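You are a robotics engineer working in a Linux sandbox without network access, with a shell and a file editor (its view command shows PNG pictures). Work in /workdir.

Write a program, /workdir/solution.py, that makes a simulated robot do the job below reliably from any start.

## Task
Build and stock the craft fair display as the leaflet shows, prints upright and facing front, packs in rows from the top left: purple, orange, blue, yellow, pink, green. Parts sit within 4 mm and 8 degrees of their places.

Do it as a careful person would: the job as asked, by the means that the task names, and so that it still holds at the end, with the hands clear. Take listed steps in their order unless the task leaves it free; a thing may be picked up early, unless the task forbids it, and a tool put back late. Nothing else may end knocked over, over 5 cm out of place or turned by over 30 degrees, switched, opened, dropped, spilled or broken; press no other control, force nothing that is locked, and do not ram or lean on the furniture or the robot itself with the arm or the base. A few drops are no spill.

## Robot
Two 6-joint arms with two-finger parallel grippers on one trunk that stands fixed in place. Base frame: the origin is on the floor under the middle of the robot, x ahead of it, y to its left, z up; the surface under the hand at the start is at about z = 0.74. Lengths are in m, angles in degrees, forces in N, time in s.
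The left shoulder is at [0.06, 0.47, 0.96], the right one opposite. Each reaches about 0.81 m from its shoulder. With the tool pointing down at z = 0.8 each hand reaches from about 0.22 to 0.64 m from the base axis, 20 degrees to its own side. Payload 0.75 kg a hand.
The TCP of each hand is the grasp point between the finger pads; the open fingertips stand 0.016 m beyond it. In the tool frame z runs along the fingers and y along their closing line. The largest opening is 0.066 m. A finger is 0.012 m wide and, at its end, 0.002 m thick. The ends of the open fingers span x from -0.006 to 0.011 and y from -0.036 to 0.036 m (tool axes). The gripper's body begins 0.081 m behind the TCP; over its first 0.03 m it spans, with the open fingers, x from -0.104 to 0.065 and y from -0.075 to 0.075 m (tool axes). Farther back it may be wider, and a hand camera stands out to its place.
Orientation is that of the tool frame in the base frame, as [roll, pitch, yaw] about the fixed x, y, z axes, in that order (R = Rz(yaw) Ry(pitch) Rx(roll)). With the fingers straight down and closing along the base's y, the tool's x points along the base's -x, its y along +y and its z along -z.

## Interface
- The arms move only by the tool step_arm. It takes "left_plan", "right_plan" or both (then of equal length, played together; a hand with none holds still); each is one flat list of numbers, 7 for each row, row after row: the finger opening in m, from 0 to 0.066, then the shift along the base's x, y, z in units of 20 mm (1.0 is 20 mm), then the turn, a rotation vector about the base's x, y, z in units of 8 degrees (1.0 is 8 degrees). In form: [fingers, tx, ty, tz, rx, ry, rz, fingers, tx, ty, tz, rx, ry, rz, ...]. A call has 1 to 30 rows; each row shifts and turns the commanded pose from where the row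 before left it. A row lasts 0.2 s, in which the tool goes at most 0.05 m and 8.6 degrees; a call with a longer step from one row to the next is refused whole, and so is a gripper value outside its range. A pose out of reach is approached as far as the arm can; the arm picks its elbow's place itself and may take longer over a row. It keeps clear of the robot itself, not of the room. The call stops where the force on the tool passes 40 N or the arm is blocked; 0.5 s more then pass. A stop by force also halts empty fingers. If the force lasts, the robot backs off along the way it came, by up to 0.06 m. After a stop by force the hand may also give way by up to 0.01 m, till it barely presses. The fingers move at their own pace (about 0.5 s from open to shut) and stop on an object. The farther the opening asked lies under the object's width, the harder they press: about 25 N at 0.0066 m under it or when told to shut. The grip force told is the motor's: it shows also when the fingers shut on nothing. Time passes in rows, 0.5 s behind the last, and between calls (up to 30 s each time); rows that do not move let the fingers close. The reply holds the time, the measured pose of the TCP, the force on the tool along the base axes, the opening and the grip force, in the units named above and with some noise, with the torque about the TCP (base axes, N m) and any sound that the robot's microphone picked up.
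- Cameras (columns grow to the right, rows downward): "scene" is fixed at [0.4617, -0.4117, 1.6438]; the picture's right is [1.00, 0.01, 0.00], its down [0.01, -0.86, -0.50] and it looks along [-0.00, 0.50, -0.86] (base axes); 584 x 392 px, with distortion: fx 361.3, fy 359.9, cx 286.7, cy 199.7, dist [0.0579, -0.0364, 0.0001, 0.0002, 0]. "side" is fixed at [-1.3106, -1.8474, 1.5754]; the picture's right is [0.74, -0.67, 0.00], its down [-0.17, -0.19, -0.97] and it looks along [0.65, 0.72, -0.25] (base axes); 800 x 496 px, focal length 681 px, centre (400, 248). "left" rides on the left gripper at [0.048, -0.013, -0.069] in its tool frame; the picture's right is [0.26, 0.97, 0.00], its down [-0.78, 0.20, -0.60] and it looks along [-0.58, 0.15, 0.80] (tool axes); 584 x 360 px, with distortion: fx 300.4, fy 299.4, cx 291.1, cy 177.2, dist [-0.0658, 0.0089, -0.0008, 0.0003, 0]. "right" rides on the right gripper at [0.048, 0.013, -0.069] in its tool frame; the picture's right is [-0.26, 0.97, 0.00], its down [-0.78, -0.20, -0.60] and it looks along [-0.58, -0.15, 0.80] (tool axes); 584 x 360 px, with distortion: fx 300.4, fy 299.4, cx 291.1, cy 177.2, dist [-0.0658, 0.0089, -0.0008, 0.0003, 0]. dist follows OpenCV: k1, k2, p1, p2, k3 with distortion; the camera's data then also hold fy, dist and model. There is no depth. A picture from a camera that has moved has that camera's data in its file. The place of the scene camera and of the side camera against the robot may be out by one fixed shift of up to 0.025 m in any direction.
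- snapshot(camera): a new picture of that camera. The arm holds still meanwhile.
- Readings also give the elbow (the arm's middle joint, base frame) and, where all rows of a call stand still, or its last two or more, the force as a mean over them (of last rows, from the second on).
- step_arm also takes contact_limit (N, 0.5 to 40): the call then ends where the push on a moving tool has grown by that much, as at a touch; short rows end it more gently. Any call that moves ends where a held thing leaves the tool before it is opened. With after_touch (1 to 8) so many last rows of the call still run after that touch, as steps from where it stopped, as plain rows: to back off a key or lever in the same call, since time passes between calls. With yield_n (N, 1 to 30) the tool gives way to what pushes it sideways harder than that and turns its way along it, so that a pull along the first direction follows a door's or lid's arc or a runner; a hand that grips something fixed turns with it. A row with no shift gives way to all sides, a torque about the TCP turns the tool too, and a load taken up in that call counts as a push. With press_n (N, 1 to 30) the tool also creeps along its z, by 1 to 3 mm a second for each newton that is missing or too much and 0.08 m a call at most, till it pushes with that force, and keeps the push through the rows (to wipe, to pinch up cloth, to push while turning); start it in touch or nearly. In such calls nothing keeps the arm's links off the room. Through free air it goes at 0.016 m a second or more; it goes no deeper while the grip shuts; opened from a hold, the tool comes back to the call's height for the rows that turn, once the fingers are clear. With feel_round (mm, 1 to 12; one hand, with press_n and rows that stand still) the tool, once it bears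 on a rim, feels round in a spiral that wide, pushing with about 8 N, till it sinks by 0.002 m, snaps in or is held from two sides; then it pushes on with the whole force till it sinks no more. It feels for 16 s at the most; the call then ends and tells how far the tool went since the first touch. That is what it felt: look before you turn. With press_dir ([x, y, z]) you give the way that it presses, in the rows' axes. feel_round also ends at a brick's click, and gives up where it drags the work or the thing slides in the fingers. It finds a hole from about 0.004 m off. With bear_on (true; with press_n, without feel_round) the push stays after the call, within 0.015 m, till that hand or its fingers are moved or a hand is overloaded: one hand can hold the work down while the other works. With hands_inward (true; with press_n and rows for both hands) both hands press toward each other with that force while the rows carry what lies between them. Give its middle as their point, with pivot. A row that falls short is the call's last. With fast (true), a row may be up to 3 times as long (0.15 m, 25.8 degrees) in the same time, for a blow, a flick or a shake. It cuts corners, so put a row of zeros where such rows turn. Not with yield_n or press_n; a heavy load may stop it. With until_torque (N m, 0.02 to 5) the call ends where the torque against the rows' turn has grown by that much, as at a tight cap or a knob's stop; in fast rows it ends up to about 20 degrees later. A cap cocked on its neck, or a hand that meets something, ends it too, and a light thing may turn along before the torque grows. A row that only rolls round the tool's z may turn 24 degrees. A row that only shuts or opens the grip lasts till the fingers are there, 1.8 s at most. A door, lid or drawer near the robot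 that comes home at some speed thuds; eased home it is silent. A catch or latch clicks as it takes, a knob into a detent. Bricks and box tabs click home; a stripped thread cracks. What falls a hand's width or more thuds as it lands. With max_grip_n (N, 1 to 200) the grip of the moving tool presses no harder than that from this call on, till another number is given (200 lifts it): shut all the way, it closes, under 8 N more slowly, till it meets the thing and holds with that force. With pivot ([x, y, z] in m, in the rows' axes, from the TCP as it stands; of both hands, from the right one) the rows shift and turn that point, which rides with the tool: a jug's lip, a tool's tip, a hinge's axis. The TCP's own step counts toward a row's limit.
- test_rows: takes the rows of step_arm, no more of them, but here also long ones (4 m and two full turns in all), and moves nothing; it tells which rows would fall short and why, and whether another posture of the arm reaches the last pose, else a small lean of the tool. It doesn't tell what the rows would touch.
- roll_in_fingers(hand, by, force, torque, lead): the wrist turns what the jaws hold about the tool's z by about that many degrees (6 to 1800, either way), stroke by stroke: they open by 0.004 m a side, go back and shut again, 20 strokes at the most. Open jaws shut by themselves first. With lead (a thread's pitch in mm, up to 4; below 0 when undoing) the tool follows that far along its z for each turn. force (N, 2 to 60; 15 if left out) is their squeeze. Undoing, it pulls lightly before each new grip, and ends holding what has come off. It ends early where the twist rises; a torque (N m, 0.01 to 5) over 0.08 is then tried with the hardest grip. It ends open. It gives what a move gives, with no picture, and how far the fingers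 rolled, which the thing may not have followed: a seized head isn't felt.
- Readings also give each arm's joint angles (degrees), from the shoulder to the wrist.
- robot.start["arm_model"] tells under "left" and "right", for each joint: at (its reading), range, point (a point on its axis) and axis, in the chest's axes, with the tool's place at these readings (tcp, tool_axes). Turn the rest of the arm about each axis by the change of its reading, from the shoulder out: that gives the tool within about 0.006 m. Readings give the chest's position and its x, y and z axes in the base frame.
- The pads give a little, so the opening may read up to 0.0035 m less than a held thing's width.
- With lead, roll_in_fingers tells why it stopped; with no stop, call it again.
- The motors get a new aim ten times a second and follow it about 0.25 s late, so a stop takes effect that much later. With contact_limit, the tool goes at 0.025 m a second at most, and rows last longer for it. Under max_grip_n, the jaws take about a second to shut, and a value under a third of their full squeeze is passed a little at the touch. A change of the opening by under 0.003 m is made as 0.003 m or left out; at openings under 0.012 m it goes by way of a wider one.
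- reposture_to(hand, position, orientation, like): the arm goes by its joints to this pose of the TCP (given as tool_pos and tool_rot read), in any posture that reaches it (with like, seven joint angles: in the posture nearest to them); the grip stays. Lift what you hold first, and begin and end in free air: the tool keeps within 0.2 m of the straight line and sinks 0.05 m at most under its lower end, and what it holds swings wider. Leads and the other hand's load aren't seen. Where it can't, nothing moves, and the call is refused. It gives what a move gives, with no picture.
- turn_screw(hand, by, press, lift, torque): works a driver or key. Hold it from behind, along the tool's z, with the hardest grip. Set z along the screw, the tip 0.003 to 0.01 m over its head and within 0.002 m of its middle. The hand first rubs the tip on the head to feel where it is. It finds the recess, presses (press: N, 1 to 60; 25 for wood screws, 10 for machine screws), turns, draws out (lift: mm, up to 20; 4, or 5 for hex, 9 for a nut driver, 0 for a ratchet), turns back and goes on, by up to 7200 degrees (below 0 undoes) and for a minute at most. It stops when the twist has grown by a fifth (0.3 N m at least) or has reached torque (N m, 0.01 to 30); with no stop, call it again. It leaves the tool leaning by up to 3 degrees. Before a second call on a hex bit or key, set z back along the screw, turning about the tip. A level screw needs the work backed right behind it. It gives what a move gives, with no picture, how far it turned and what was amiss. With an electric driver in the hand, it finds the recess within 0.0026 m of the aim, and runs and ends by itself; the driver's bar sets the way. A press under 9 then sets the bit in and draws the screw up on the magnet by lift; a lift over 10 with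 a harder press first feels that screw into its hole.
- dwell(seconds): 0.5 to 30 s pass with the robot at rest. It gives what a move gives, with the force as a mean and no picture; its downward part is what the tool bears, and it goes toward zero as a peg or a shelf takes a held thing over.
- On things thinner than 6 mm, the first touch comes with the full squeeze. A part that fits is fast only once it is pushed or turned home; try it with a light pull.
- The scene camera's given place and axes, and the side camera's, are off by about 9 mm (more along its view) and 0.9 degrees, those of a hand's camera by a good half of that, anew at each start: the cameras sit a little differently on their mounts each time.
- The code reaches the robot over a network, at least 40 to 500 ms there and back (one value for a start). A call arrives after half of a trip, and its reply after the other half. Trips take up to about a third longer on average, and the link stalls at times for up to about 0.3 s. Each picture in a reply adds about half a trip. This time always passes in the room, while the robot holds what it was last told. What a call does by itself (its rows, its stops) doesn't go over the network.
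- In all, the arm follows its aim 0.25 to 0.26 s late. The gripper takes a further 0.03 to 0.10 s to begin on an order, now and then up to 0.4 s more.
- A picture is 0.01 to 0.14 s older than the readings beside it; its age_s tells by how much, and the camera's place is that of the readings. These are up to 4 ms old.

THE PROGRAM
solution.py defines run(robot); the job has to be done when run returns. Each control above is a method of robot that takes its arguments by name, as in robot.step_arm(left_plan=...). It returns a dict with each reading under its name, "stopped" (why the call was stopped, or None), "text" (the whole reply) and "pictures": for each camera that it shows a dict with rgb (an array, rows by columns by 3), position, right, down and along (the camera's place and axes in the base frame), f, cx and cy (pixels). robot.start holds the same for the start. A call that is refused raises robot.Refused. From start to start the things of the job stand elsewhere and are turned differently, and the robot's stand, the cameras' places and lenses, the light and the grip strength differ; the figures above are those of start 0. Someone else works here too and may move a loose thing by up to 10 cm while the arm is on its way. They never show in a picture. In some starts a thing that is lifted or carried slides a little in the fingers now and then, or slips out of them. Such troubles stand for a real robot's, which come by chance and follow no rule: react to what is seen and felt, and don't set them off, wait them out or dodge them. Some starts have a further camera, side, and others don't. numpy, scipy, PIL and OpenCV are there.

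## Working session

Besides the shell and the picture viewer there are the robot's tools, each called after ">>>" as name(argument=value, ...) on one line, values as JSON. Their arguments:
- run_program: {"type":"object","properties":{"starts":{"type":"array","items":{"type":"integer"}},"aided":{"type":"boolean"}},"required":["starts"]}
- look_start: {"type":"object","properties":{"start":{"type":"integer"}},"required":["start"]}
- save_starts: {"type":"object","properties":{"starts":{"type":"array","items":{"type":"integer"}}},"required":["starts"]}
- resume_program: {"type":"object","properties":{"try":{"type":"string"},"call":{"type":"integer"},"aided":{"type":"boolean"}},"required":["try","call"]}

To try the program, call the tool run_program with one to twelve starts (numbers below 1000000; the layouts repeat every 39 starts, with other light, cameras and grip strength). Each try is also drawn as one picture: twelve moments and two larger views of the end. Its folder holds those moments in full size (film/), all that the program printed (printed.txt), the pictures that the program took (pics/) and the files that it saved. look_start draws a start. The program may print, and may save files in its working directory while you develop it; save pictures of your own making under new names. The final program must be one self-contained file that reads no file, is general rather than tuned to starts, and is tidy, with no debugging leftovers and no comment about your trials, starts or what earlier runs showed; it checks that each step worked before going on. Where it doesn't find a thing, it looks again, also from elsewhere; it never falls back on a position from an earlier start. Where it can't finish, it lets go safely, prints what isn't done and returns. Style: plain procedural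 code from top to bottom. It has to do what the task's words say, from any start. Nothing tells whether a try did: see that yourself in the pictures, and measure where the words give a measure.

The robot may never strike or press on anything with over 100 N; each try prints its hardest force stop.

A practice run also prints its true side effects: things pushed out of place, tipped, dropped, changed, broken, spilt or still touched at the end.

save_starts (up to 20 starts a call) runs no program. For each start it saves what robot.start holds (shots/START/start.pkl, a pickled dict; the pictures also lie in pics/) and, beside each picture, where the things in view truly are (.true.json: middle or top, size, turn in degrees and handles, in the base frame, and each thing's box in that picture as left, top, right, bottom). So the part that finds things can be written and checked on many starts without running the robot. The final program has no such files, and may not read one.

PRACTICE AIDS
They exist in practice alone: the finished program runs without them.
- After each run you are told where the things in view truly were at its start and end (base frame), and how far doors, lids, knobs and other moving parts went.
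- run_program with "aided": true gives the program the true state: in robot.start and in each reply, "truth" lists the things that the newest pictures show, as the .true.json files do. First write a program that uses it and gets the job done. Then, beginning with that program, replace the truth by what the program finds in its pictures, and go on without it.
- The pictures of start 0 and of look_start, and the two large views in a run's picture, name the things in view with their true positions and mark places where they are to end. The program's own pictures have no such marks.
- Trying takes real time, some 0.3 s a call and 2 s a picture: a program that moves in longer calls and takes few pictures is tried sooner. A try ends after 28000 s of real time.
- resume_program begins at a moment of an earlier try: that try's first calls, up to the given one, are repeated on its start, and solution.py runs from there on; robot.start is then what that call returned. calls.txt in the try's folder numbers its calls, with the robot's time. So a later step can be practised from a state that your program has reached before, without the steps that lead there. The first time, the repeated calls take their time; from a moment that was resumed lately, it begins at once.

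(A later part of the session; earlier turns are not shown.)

```bash
cd /workdir; cat src/80_skill.py; cat src/90_run.py
```

```text
# ---------------------------------------------------------------- handling

def move(world, touching=()):
    """Play the queued rows. A stop or a lost part is a setback."""
    stopped = play(world, touching)
    for arm in world.arms:
        if arm.part and arm.width < 0.5 * arm.held_width:
            part, arm.grip_width = let_go(arm, 'missing'), None
            raise Setback(f'the {part.name} has slipped out')
    if stopped:
        raise Setback(f'stopped: {stopped}')


def line_up(world, arm, T, miss, tries=4):
    """Correct the tool toward T till miss() is about 1 or less. Tells whether nothing was in the way."""
    for k in range(tries):
        if miss() < 1 + 0.25 * k:
            break
        was = arm.node.T
        glide(arm, T, 6)
        move(world)
        shift, swing = gap(T, arm.node.T)
        if shift + swing > 12 - 2 * k or (k and gap(was, arm.node.T)[0] < 0.15 * (shift - 3)):
            forget_push(arm)
            return False
    return True


def take_hold(arm, part, grip):
    """Note that the part rides on the arm now; the pads have centred it and set it square to them."""
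    nominal = inv(grip.T[0] @ frame(PAD))
    slip = to_six(inv(arm.node.T @ frame(PAD)) @ pose_of(part) @ inv(nominal)) * [1, 0, 1, 0, 1, 0]
    part.node, part.state = node(from_six(slip)), 'held'
    part.chain = [arm.node, node(frame(PAD)), part.node, node(nominal)]
    arm.part, arm.held_width = part, arm.width


def let_go(arm, state):
    part, arm.part = arm.part, None
    set_down(part, pose_of(part), state)
    return part


def stand_off(arm, T, width, obstacles, least=BACK):
    """How far behind the grip T the hand is clear without passing a tight spot, and how wide its fingers can open there."""
    backs = np.arange(BACK, 115, 12.0)
    q = joints_for(arm, np.array([drawn_back(T, back) for back in backs]))
    narrow, wide = (room_for(arm, q, obstacles, 18, opening) for opening in (opening_for(width), WIDE_OPEN))
    usable = np.cumprod(np.r_[True, (np.isfinite(posture_cost(q)) & (narrow > np.clip(narrow[0] - 1, 2.5, 12)))[1:]])
    k = np.argmax(usable * (100 + narrow + 4 * (wide > 14) - 0.06 * np.abs(backs - least)))
    return backs[k], WIDE_OPEN if wide[k] > 14 else opening_for(width)


def go_empty(world, arm, goal, opening, then=()):
    """Queue a move of an empty hand; its fingers open further only at the end."""
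    arm.opening = min(arm.opening, opening)
    travel(world, arm, goal, then)
    arm.opening = opening
    for row in arm.rows[-2:]:
        row[0] = opening / 1000
    pause(arm, 1)


def close_on(world, arm, part, grip):
    """Put the open fingers round the part and shut them; leaning ones rise a little, so that it can roll straight.
    Tells whether they have stopped on it."""
    T, width = pose_of(part) @ grip.lean @ grip.T[0], grip.width[0]
    tips, spare = corners((-5, 10), (0,), (-5, 16)), opening_for(width) - width
    arm.grip_width = width
    set_opening(arm, opening_for(width), 1)
    for aim, step, allowed, tries in [(drawn_back(T, 27), 12, [3, np.clip(spare / 4, 1.2, 2.5), 6], 3),
                                      (T, 8, [2, min(spare / 5, 1.2), 2], 2 + 2 * bool(grip.sink))]:
        def miss():
            return (np.abs((put(arm.node.T, tips) - put(aim, tips)) @ T[:3, :3]) / allowed).max()

        glide(arm, aim, step)
        move(world)
        if not line_up(world, arm, aim, miss, tries):
            return False
    if grip.sink:
        glide(arm, drawn_back(T, -grip.sink), 3)
        move(world, [arm])
    set_opening(arm, 0, 2)
    move(world, [arm])
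    if arm.width > width + 1 and gap(grip.lean, np.eye(4))[1] > 1:
        glide(arm, raised(arm.node.T, 4), 2)
        move(world, [arm])
    return -4 < arm.width - width < 3 and arm.width > 0.8


def back_off(world, arm):
    """Open the fingers and draw them straight back till they are clear."""
    width, other, arm.grip_width = arm.grip_width, other_arm(world, arm), None
    set_opening(arm, opening_for(width), 2)
    move(world, [arm])
    back = stand_off(arm, arm.node.T, width, standing(world) + swept_by(other, [other.q]))[0]
    glide(arm, drawn_back(arm.node.T, back), 12)
    move(world)


def come_near(world, plan):
    """Bring the hand to a stand before the part, and check from there that the planned grip still suits."""
    arm, part, grip = plan.arm, plan.part, plan.grip
    T, lift = pose_of(part) @ grip.lean @ grip.T[0], lift_for(part)
    back, opening = stand_off(arm, T, grip.width[0], standing(world), BACK + 12)
    go_empty(world, arm, joints_for(arm, drawn_back(T, back)), opening, [joints_for(arm, T)])
    move(world)
    nearby = [p for p in on_table(world) if p.state == 'loose' and p is not part
              and distance_to(p.kind.bulk, put(inv(pose_of(p)) @ T, PAD)) < 180]
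    was, m = pose_of(part), look(world, [arm], [part] + nearby)
    if not sees(m, part):
        set_down(part, was, part.state)
        if not m or world.effort < 2 * (part.state != 'stored') + 2 * refutes(m, part):
            raise Setback(f'the {part.name} is not seen where it was')
    if world.effort < 2 and any(refutes(m, p) for p in nearby):
        raise Setback('something has been moved')
    cost = station_costs(arm, part.kind, grip, pose_of(part), lift, standing(world, part))[0][0]
    shift, swing = gap(T, pose_of(part) @ grip.lean @ grip.T[0])
    if swing > 30 or (shift + swing / 3 > 1.5 and cost > 3 * plan.cost + 20):
        raise Setback(f'the {part.name} needs another grip')


def pick_up(world, plan):
    arm, part, lift = plan.arm, plan.part, lift_for(plan.part)
    come_near(world, plan)
    if not close_on(world, arm, part, plan.grip):
        raise Setback(f'the grip on the {part.name} has missed')
    take_hold(arm, part, plan.grip)
    glide(arm, raised(arm.node.T, lift), 8)
    move(world)


def slide(world, plan):
    """Press the shut fingertips on the part, and slide it by the planned shift; the soft arm trails its aim."""
    arm, part = plan.arm, plan.part
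    come_near(world, plan)
    pose, T = pose_of(part), plan.grip.T[0]
    set_opening(arm, 0, 1)
    glide(arm, pose @ T)
    move(world)
    if line_up(world, arm, pose @ T, lambda: gap(pose @ T, arm.node.T)[0] / 2):
        down = -(POISE + PRESS) * plan.up
        for shift, step in [(down, 4), (down + plan.shift + TRAIL * unit(plan.shift), 6), (plan.shift, 4)]:
            glide(arm, pose @ frame(shift) @ T, step)
            pause(arm, 2)
        move(world, [arm])
        set_down(part, pose @ frame(plan.shift), 'loose')
    glide(arm, drawn_back(arm.node.T, BACK))
    move(world)


def hand_over(world, plan):
    giver, taker, part, grip = plan.arm, other_arm(world, plan.arm), plan.part, plan.taken
    T, meeting = plan.meeting @ grip.T[0], joints_for(giver, plan.meeting @ inv(in_hand(giver)))
    back, opening = stand_off(taker, T, grip.width[0], standing(world) + swept_by(giver, [meeting]), BACK + 24)
    travel(world, giver, meeting, [meeting])
    go_empty(world, taker, joints_for(taker, drawn_back(T, back)), opening)
    move(world)
    if not sees(look(world, [taker, giver], [part]), part):
        raise Setback(f'the {part.name} is not seen in the hand')
    if gap(plan.meeting, pose_of(part))[1] > 30 or hands_room(giver, held_grip(giver), grip)[0] < 2:
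        raise Setback(f'the {part.name} has slid too far to be handed over')
    if not close_on(world, taker, part, grip):
        raise Setback(f'the other hand has missed the {part.name}')
    let_go(giver, 'held')
    take_hold(taker, part, grip)
    back_off(world, giver)


def aim_of(job):
    """The job's goal, shifted as far as what it rests on stands off its own place."""
    shifts = [np.zeros(3)] * (not job.rests_on)
    for under in job.rests_on:
        point, half = job.goal[:3, 3].copy(), under.part.kind.shape.half[1]
        point[1] = np.clip(point[1], *around(under.goal[1, 3], half))
        shifts.append(put(pose_of(under.part) @ inv(under.goal), point) - point)
    return frame(np.mean(shifts, 0) * [1, 1, 0]) @ job.goal


def way_round(part, goal):
    """Of the part's equal ways round, the pose that is nearest to the goal."""
    return min((pose_of(part) @ spin(2, t) for t in part.kind.turns), key=lambda T: gap(T, goal)[1])


def in_place(part, job):
    points, T = np.vstack([part.kind.seat, part.kind.shape.centre]), way_round(part, job.goal)
    return length(put(T, points) - put(job.goal, points)).max() < 3.8 and gap(T, job.goal)[1] < 7


def watch_post(world, watcher, points, others, frontal):
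    """A posture from which an empty hand's camera sees the points; with frontal, from the front if it can."""
    for (steep, wide), (near, far) in itertools.product([(50, 45)] * frontal + [(80, 126)], [(130, 230), (230, 380)]):
        q = find_view(world, watcher, points, near, far, others, (15, steep), heading=(-wide, wide))
        if q is not None:
            return q
    raise Setback('no place to look from')


def put_in(world, arm, job, way):
    """Lower the held part into its place while the other hand watches, let go, and look how it sits."""
    part, kind, watcher = arm.part, arm.part.kind, other_arm(world, arm)
    supports = [under.part for under in job.rests_on]
    gates = [0] if job.state == 'loose' else kind.gates

    def tool_for(height):
        return raised(aim_of(job), height) @ spin(2, way) @ inv(in_hand(arm))

    def observe(touching=()):
        was, m = pose_of(part), look(world, [watcher, arm], [part] + supports, touching=touching)
        if gap(was, pose_of(part))[1] > 30:
            raise Setback(f'the {part.name} is held another way round')
        if not touching and any(refutes(m, p) for p in supports):
            raise Setback(f'what the {part.name} is to rest on is not in its place')
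        if not touching and not stretch_for(arm, np.array([tool_for(0), tool_for(gates[0] + HOVER)]))[1].all():
            raise Setback(f'the {part.name} has slid too far for the arm to reach its place')
        return sees(m, part, 0.55)

    def miss():
        return put(pose_of(part) @ spin(2, -way), kind.seat) - put(aim_of(job), kind.seat)

    def lower(T, touching=()):
        glide(arm, T, 4)
        move(world, touching)

    def come_down():
        """Line the part up on its way down to the first gate. Tells whether nothing was in its way."""
        for height, step, allowed in ((HOVER, 10, 1.6), (11, 4, 2), (5, 4, 0.9)):
            glide(arm, tool_for(gates[0] + height), step)
            move(world)
            if not line_up(world, arm, tool_for(gates[0] + height - 1), lambda: np.abs(miss()[:, :2]).max() / allowed, 3):
                return False
        return True

    def pass_gate(gate):
        nudge = np.zeros(3)
        for radius in (0, 0, 1.5, 0, 2.5):
            T = frame(nudge) @ tool_for(max(gate - 7, -2.5))
            if radius:
                add_rows(arm, joints_for(arm, frame(radius * turn(Z, np.arange(1, 9) * 60.0) @ X) @ T))
            lower(T, [arm])
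            if miss()[:, 2].mean() < max(gate - 4, 1.8):
                return True
            nudge = np.clip(nudge - 0.8 * miss().mean(0) * [1, 1, 0], -3, 3)
        return False

    def seated(lenient):
        """Whether the part is down; with lenient, a bar that is well into its notches is left to settle."""
        aside, high = np.abs(miss()[:, :2]).max(), miss()[:, 2]
        return ((aside < 4.5 and high.max() < max(gates[-1] - 4, 2.2))
                or (lenient and len(gates) > 1 and aside < 2 and high.mean() < gates[-1] - 0.5))

    above = tool_for(gates[0] + HOVER)
    poses = [stand_by(arm, above, standing(world)), above, tool_for(0), drawn_back(tool_for(0), BACK)]
    stops = list(joints_for(arm, np.array(poses)))
    points = put(raised(job.goal, gates[0] + 4), np.vstack([kind.seat, kind.shape.centre]))
    post = watch_post(world, watcher, points, swept_by(arm, stops), part.sort in PRINTED and len(part.ways) > 1)
    travel(world, arm, stops[0], stops, post)
    go_empty(world, watcher, post, WIDE_OPEN)
    move(world)
    for attempt in range(4):
        if not observe():
            raise Setback(f'the {part.name} is not seen in the hand')
        if come_down() and all(pass_gate(gate) for gate in gates) and miss()[:, 2].mean() > 1.8:
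            lower(tool_for(-2), [arm])
        if observe([arm]) and seated(attempt > 0):
            break
        forget_push(arm)
        glide(arm, raised(arm.node.T, gates[0] + HOVER + 6 - miss()[:, 2].min()), 8)
        move(world)
    else:
        raise Setback(f'the {part.name} does not go in')
    if miss()[:, 2].min() > 2.5:
        lower(tool_for(-1), [arm])
    let_go(arm, job.state)
    set_down(part, way_round(part, job.goal), job.state)
    back_off(world, arm)
    m = look(world, [watcher, arm], [part] + supports)
    if job.state != 'loose' and not (sees(m, part, 0.55) and in_place(part, job)):
        raise Setback(f'the {part.name} does not sit right')


def get_clear(world):
    """After a setback: take open fingers off what they are round, and lift what is held clear of the rest."""
    for arm in world.arms:
        drop_rows(arm)
    for arm in world.arms:
        if arm.grip_width and not arm.part:
            back_off(world, arm)
    for arm in world.arms:
        if arm.part:
            lifts, room = np.arange(0, 70, 6.0), np.full(12, 10.0)
            close_in(room, arm.part.kind.cloud, frame(lifts[:, None] * Z) @ pose_of(arm.part), standing(world))
            if room.argmax():
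                glide(arm, raised(arm.node.T, lifts[room.argmax()] + 6), 8)
                move(world)


# ---------------------------------------------------------------- the job

MOST_STEPS, MOST_SETBACKS = 80, 7


def make_part(world, kind, name, pose=None):
    part = Bag(kind=world.kinds[kind], sort=kind, name=name, state='missing', node=node(np.eye(4)), job=None, colour=None,
               home=None, seen=False, ways=np.zeros(1))
    part.chain = [part.node]
    if pose is not None:
        set_down(part, pose, 'stored')
        part.home = Bag(goal=pose, state='stored', rests_on=[])
    return part


def set_down(part, pose, state):
    part.node, part.state = node(pose), state
    part.chain = [part.node]


def make_world(robot):
    world = Bag(robot=robot, fixtures=fixture_shapes(), kinds=part_kinds(), effort=0, base=node(np.eye(4)),
                room=room_shapes(), stand=block((-300, 190), (-600, 600), (600, 838), DARK),
                arms=[make_arm(robot.start, 'left', -1), make_arm(robot.start, 'right', 1)])
    world.parts = [make_part(world, 'side', f'side {k + 1}', frame(p)) for k, p in enumerate(RACKS)]
    world.parts += [make_part(world, 'pack', f'pack {k + 1}', frame(p)) for k, p in enumerate(PACK_HOLDERS)]
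    world.parts += [make_part(world, 'shelf', f'shelf {k + 1}') for k in range(3)]
    world.parts += [make_part(world, 'sign', 'sign', frame(SIGN_HOLDER)), make_part(world, 'spray', 'spray'),
                    make_part(world, 'tag', 'tag', frame(TAG_HOLDER))]
< truncated lines 329-347 >
...90))), job('price tag', 'tag', frame(TAG_SLOT))]


def plan_held(world, arm, job, ends):
    """How the held part gets to its goal: straight from this hand, with its way round, or by a handover."""
    part, grip = arm.part, held_grip(arm)
    costs = [station_costs(arm, part.kind, grip, job.goal @ spin(2, t), part.kind.depth + HOVER, standing(world))[0][0]
             for t in part.kind.turns]
    limit = min(min(costs), 90)
    plan = Bag(taken=None, way=part.kind.turns[np.argmin(costs)]) if min(costs) < 90 else None
    for twice in (False, True):
        if limit > ends[arm.name].cost.min() + 3 * HANDOVER_COST * (1 + twice) or plan is None:
            found = plan_from(world, part, arm, grip, np.zeros(1), arm.q[None], ends, limit, twice)
            if found:
                plan, limit = found, found.cost
    if plan is None:
        raise Setback(f'no way to bring the {part.name} to its place')
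    return plan


def holder(world):
    return next((arm for arm in world.arms if arm.part), None)


def ends_of(world, part, job):
    return ends_for(world, part, job.goal, part.kind.depth + HOVER, standing(world, part))


def bring(world, job, ends):
    """Bring the held part to the job's goal, from hand to hand if need be."""
    for _ in range(4):
        plan = plan_held(world, holder(world), job, ends)
        if not plan.taken:
            return put_in(world, holder(world), job, plan.way)
        hand_over(world, plan)
    raise Setback('no grip reaches the place')


def put_back(world, jobs):
    """Put the held part into its holder, or upright on a free spot of the mat, or at worst down as it is held."""
    part = holder(world).part
    place = part.home or resting_place(world, jobs, part)
    try:
        bring(world, place, ends_of(world, part, place))
    except Setback:
        arm = holder(world)
        if not arm:
            raise
        get_clear(world)
        spots = free_spots(world, jobs, part, (tool_at(arm, PARKED) @ in_hand(arm))[:3, :3])
        pose = min(spots, key=lambda T: station_costs(arm, part.kind, held_grip(arm), T, HOVER, standing(world))[0][0])
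        put_in(world, arm, Bag(goal=pose, state='loose', rests_on=[]), 0)


def surroundings_at(world, jobs, part):
    """What will stand on the table when the part's turn comes at the latest."""
    earlier = jobs[:max(k for k, job in enumerate(jobs) if job.sort == part.sort)]
    staying = [p for p in on_table(world) if p is not part and all(p.sort != job.sort for job in earlier)]
    return fixed(world) + bulks(staying) + [(world.kinds[job.sort].bulk, job.goal) for job in earlier]


def off_the_mat(part):
    """Whether the part leans or lies on something."""
    T = pose_of(part)
    return np.abs(T[2, :3]).max() < 0.99 or put(T, part.kind.cloud.bundles)[..., 2].min() > 5


def in_the_way(world, jobs, part):
    """Whether the part lies where the display is to stand, or would be shut in by it."""
    pose, room = pose_of(part), np.full(1, 20.0)
    close_in(room, part.kind.cloud, pose[None], [(world.kinds[job.sort].bulk, job.goal) for job in jobs if not job.part])
    return room[0] < 20 or ease(world, part, pose, surroundings_at(world, jobs, part)) > ease(world, part, pose, standing(world, part)) + 12


def free_spots(world, jobs, part, R):
    """Poses on the mat at which the part, turned by R, is clear of the rest and of the display, the best first."""
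    rng, count = np.random.default_rng(world.effort), 400
    points = part.kind.cloud.bundles.reshape(-1, 3) @ R.T
    middles = rng.uniform([-165, -410, 0], [20, 410, 0], (count, 3))
    poses = frame(middles - [*(R @ part.kind.shape.centre)[:2], points[:, 2].min()], R)
    room = np.minimum(480 - np.abs(middles[:, 1]) - np.ptp(points[:, 1]) / 2, 75)
    close_in(room, part.kind.cloud, poses, standing(world, part)[2:] + [(world.kinds[job.sort].bulk, job.goal) for job in jobs])
    order = np.argsort(np.abs(middles[:, 1] - pose_of(part)[1, 3]) / 30 + 30 * (np.abs(middles[:, 1]) < 180) - room)
    return [poses[k] for k in order[:20] if room[k] > 15 or k == order[0]]


def resting_place(world, jobs, part):
    """A place on the mat where the part can stand till it is needed."""
    spots, later = free_spots(world, jobs, part, turn(Z, -90 * (part.sort == 'spray'))), surroundings_at(world, jobs, part)
    return Bag(goal=next((T for T in spots[:10] if ease(world, part, T, later) < 8), spots[0]), state='loose', rests_on=[])


def carry(world, plan, place, ends):
    pick_up(world, plan)
    if plan.taken:
        hand_over(world, plan)
    bring(world, place, ends)


def clear_the_way(world, jobs, job):
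    """Move a loose part to a free spot if the job would shut it in. Tells whether one was moved."""
    for part in on_table(world):
        if part.state == 'loose' and not part.home and part.sort != job.sort and in_the_way(world, jobs, part):
            place = resting_place(world, jobs, part)
            ends = ends_of(world, part, place)
            plan = plan_pick(world, [part], ends, 60)
            if plan:
                carry(world, plan, place, ends)
                return True
    return False


def do_job(world, jobs, job):
    def suits(part):
        return part.sort == job.sort and part.colour == job.colour and not part.job

    if holder(world) and (not suits(holder(world).part) or job.setbacks % 4 == 3):
        put_back(world, jobs)
        return take_stock(world, jobs)
    if holder(world):
        part = holder(world).part
        bring(world, job, ends_of(world, part, job))
    elif job.setbacks < 3 and clear_the_way(world, jobs, job):
        return
    else:
        parts = [p for p in on_table(world) if suits(p)]
        if not parts or (job.setbacks < 3 and any(suits(p) for p in lost_parts(world))):
            raise Setback('the part is not found')
        strays = [p for p in parts if p.state != 'stored' and len(parts) > 1]
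        urgent = [p for p in strays if p.home or off_the_mat(p)] or [p for p in strays if in_the_way(world, jobs, p)]
        ends = ends_of(world, (urgent or parts)[0], job)
        plan = plan_pick(world, urgent, ends) or plan_pick(world, parts, ends)
        if plan is None:
            plan = plan_slide(world, parts[job.setbacks % len(parts)]) if job.setbacks else None
            if plan:
                slide(world, plan)
            raise Setback(f'the {plan.part.name} had to be slid to where it can be taken' if plan else 'no way to take the part')
        part = plan.part
        carry(world, plan, job, ends)
    job.part, job.askew, part.job = part, False, job


def overview(world, views, times, reach=0, tries=30):
    """Add views from above till each spot of the mat, and as far as reach around it, is in so many of them."""
    spots = cells((-205 - reach / 5, 160 + reach * 0.7), (-450 - reach, 460 + reach), 28)
    spots[..., 2] = ground_under(world, spots) + 20
    for _ in range(5):
        survey(world, views)
        short = (np.full(spots.shape[:2], times) - sum(laid_out(view, spots)[1] for view in views)).clip(0)
        short *= np.all([distance_to(shape, put(inv(T), spots)) > 12 for shape, T in standing(world)[3:]], 0)
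        arms = []
        for arm in world.arms:
            points = np.repeat(spots.reshape(-1, 3), (short * (spots[..., 1] * arm.side < 0)).ravel(), 0)
            other, world.effort = other_arm(world, arm), world.effort + 1
            if len(points) > 5 * times or (tries > 100 and len(arm.fixes) < 3):
                points = points if len(points) else spots.reshape(-1, 3)
                q = find_view(world, arm, points[::1 + len(points) // 200], 330, 450, swept_by(other, other.plan[-1:]), (50, 90), 3)
                if q is not None:
                    go_empty(world, arm, q, WIDE_OPEN)
                    arms.append(arm)
        if not arms:
            break
        move(world)
        for arm in arms:
            m = look(world, [arm], tries=tries)
            views += m.views if m else []
    return views


def has_bearings(world):
    return all(len(arm.fixes) >= 2 for arm in world.arms)


def get_bearings(world):
    """Learn how the cameras sit and where the arms stand at the board. Gives views of the whole table."""
    scenes = [scene_view(world, world.robot.start['pictures']['scene'])]
    calibrate_cameras(world)
    for attempt in range(4):
        scenes.append(scene_view(world, world.robot.snapshot(camera='scene')['pictures']['scene']))
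        if find_board(world, scenes):
            views = overview(world, [], 2, tries=400)
            if has_bearings(world):
                return views
        for arm in world.arms:
            follow(arm, [arm.q, PARKED - [25, 15 + 8 * attempt, 0, 0, 0, 0]])
        move(world)
    raise Setback('the board is not found')


def follow_base(world, jobs, views):
    """If the base has been pushed, take the places and the parts in it along."""
    was = world.base.T
    furnish(world, views)
    doubt(world.base, [4, 4, 0.01, 0.01, 0.01, 1.5])
    m = fit(views, [world.base], {'base'}, 100)
    shift, ends = world.base.T @ inv(was), np.outer([-170, 170], Y)
    if share_found(m, ['base'])[0] < 0.7 or length(put(shift, ends) - ends).max() < 1:
        world.base.T = was
        return
    for job in jobs:
        job.goal = shift @ job.goal
    for part in world.parts:
        if part.state == 'placed':
            set_down(part, shift @ pose_of(part), 'placed')


def review(world, jobs, views):
    """Check the parts on the table against the views, and which of the jobs are done."""
    for part in on_table(world):
        was, state = pose_of(part), part.state
        doubt_part(part)
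        furnish(world, views)
        m = seek(views, part, [], set(), [0, 0.25, 1, 3], 0.86 if state == 'loose' else 0.62)
        shift = length(put(pose_of(part), part.kind.cloud.bundles) - put(was, part.kind.cloud.bundles)).max()
        if not sees(m, part) or (state != 'loose' and shift < 3):
            set_down(part, was, 'missing' if refutes(m, part) else state)
        part.seen = True
        if not could_be(world, part, pose_of(part), state):
            set_down(part, was, 'missing')
    for job in reversed(jobs):
        fitting = [p for p in on_table(world) if p.sort == job.sort and p.colour == job.colour and in_place(p, job)]
        laden = job.part and any(j.part and any(job is under for under in j.rests_on) for j in jobs)
        job.part, job.askew = fitting[0] if fitting else job.part if laden else None, not fitting
        if job.part:
            set_down(job.part, way_round(job.part, job.goal), 'placed')
    for part in world.parts:
        part.job = next((job for job in jobs if job.part is part), None)


def tell_colours(world, views):
    packs = [p for p in on_table(world) if p.sort == 'pack' and p.state != 'placed']
    taken = [p.colour for p in world.parts if p.sort == 'pack' and p.state in ('placed', 'held')]
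    survey(world, views)
    votes = np.array([colour_votes(views, p) for p in packs]).reshape(-1, len(PACK_HUES))
    for i, j in zip(*linear_sum_assignment(votes - 9 * np.isin(list(PACK_HUES), taken), maximize=True)):
        packs[i].colour = list(PACK_HUES)[j]


def look_round(world, views, part):
    """Add near views, from all sides, of the spot where the part was last."""
    spot = frame(put(pose_of(part), part.kind.shape.centre) * [1, 1, 0])
    points, unknown = put(spot, grid((-80, 0, 80), (-80, 0, 80), (20, 70))), (block((-130, 130), (-130, 130), (0, 100), MIXED), spot)
    for arm in world.arms:
        other = other_arm(world, arm)
        travel(world, other, PARKED)
        for slope, heading in [((25, 50), (-126, -45)), ((25, 50), (-30, 30)), ((25, 50), (45, 126)), ((60, 90), (-126, 126))]:
            q = find_view(world, arm, points, 230, 360, swept_by(other, [PARKED]) + [unknown], slope, 3, heading)
            if q is not None:
                go_empty(world, arm, q, WIDE_OPEN)
                move(world)
                m = look(world, [arm])
                views += m.views if m else []
        move(world)
    survey(world, views)


def lost_parts(world):
    return [p for p in world.parts if p.state == 'missing' and p.seen]


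def find_parts(world, jobs, views, parts, visited):
    """Search for the missing parts. One that was seen before is looked for from near by, unless that spot has been visited."""
    survey(world, views)
    for part in parts:
        if part.seen and all(length(pose_of(part)[:2, 3] - spot) > 80 for spot in visited):
            visited.append(pose_of(part)[:2, 3])
            look_round(world, views, part)
        find_part(world, views, jobs, part)


def take_stock(world, jobs, views=None):
    """Look over the whole table, and from further places for as long as a part is missing."""
    views, visited = views or overview(world, [], 1), []
    follow_base(world, jobs, views)
    find_parts(world, jobs, views, lost_parts(world), visited)
    for times in (2, 3, None):
        review(world, jobs, views)
        find_parts(world, jobs, views, [p for p in world.parts if p.state == 'missing'], visited)
        tell_colours(world, views)
        if times is None or all(p.state != 'missing' for p in world.parts):
            return review(world, jobs, views)
        overview(world, views, times, 100)


def build(world, jobs):
    """Work through the jobs. At first, after each setback and at the end, look over the whole table."""
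    stale = True
    for _ in range(MOST_STEPS):
        job = next((job for job in jobs if not job.part), None)
        if job and job.setbacks >= MOST_SETBACKS + stale:
            return
        try:
            if stale or job is None:
                get_clear(world)
                if not holder(world):
                    take_stock(world, jobs, None if has_bearings(world) else get_bearings(world))
                stale = False
                if all(job.part for job in jobs):
                    return
            else:
                world.effort = job.setbacks
                do_job(world, jobs, job)
        except Setback as setback:
            print(f'{job.name if job else "last check"}: {setback}')
            stale, world.effort = True, world.effort + 1
            if job:
                job.setbacks += 1


def withdraw(world, jobs):
    """Put down what is still held, and take the hands clear of the table."""
    for world.effort in range(3):
        try:
            get_clear(world)
            if holder(world):
                put_back(world, jobs)
            for arm in world.arms:
                travel(world, arm, PARKED)
            return move(world)
        except Setback as setback:
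            print(f'withdrawing: {setback}')


def run(robot):
    world, jobs = make_world(robot), make_jobs()
    build(world, jobs)
    withdraw(world, jobs)
    undone = [job.name for job in jobs if not job.part or job.askew]
    print('Not done: ' + ', '.join(undone) if undone else 'The display is built and stocked.')
```

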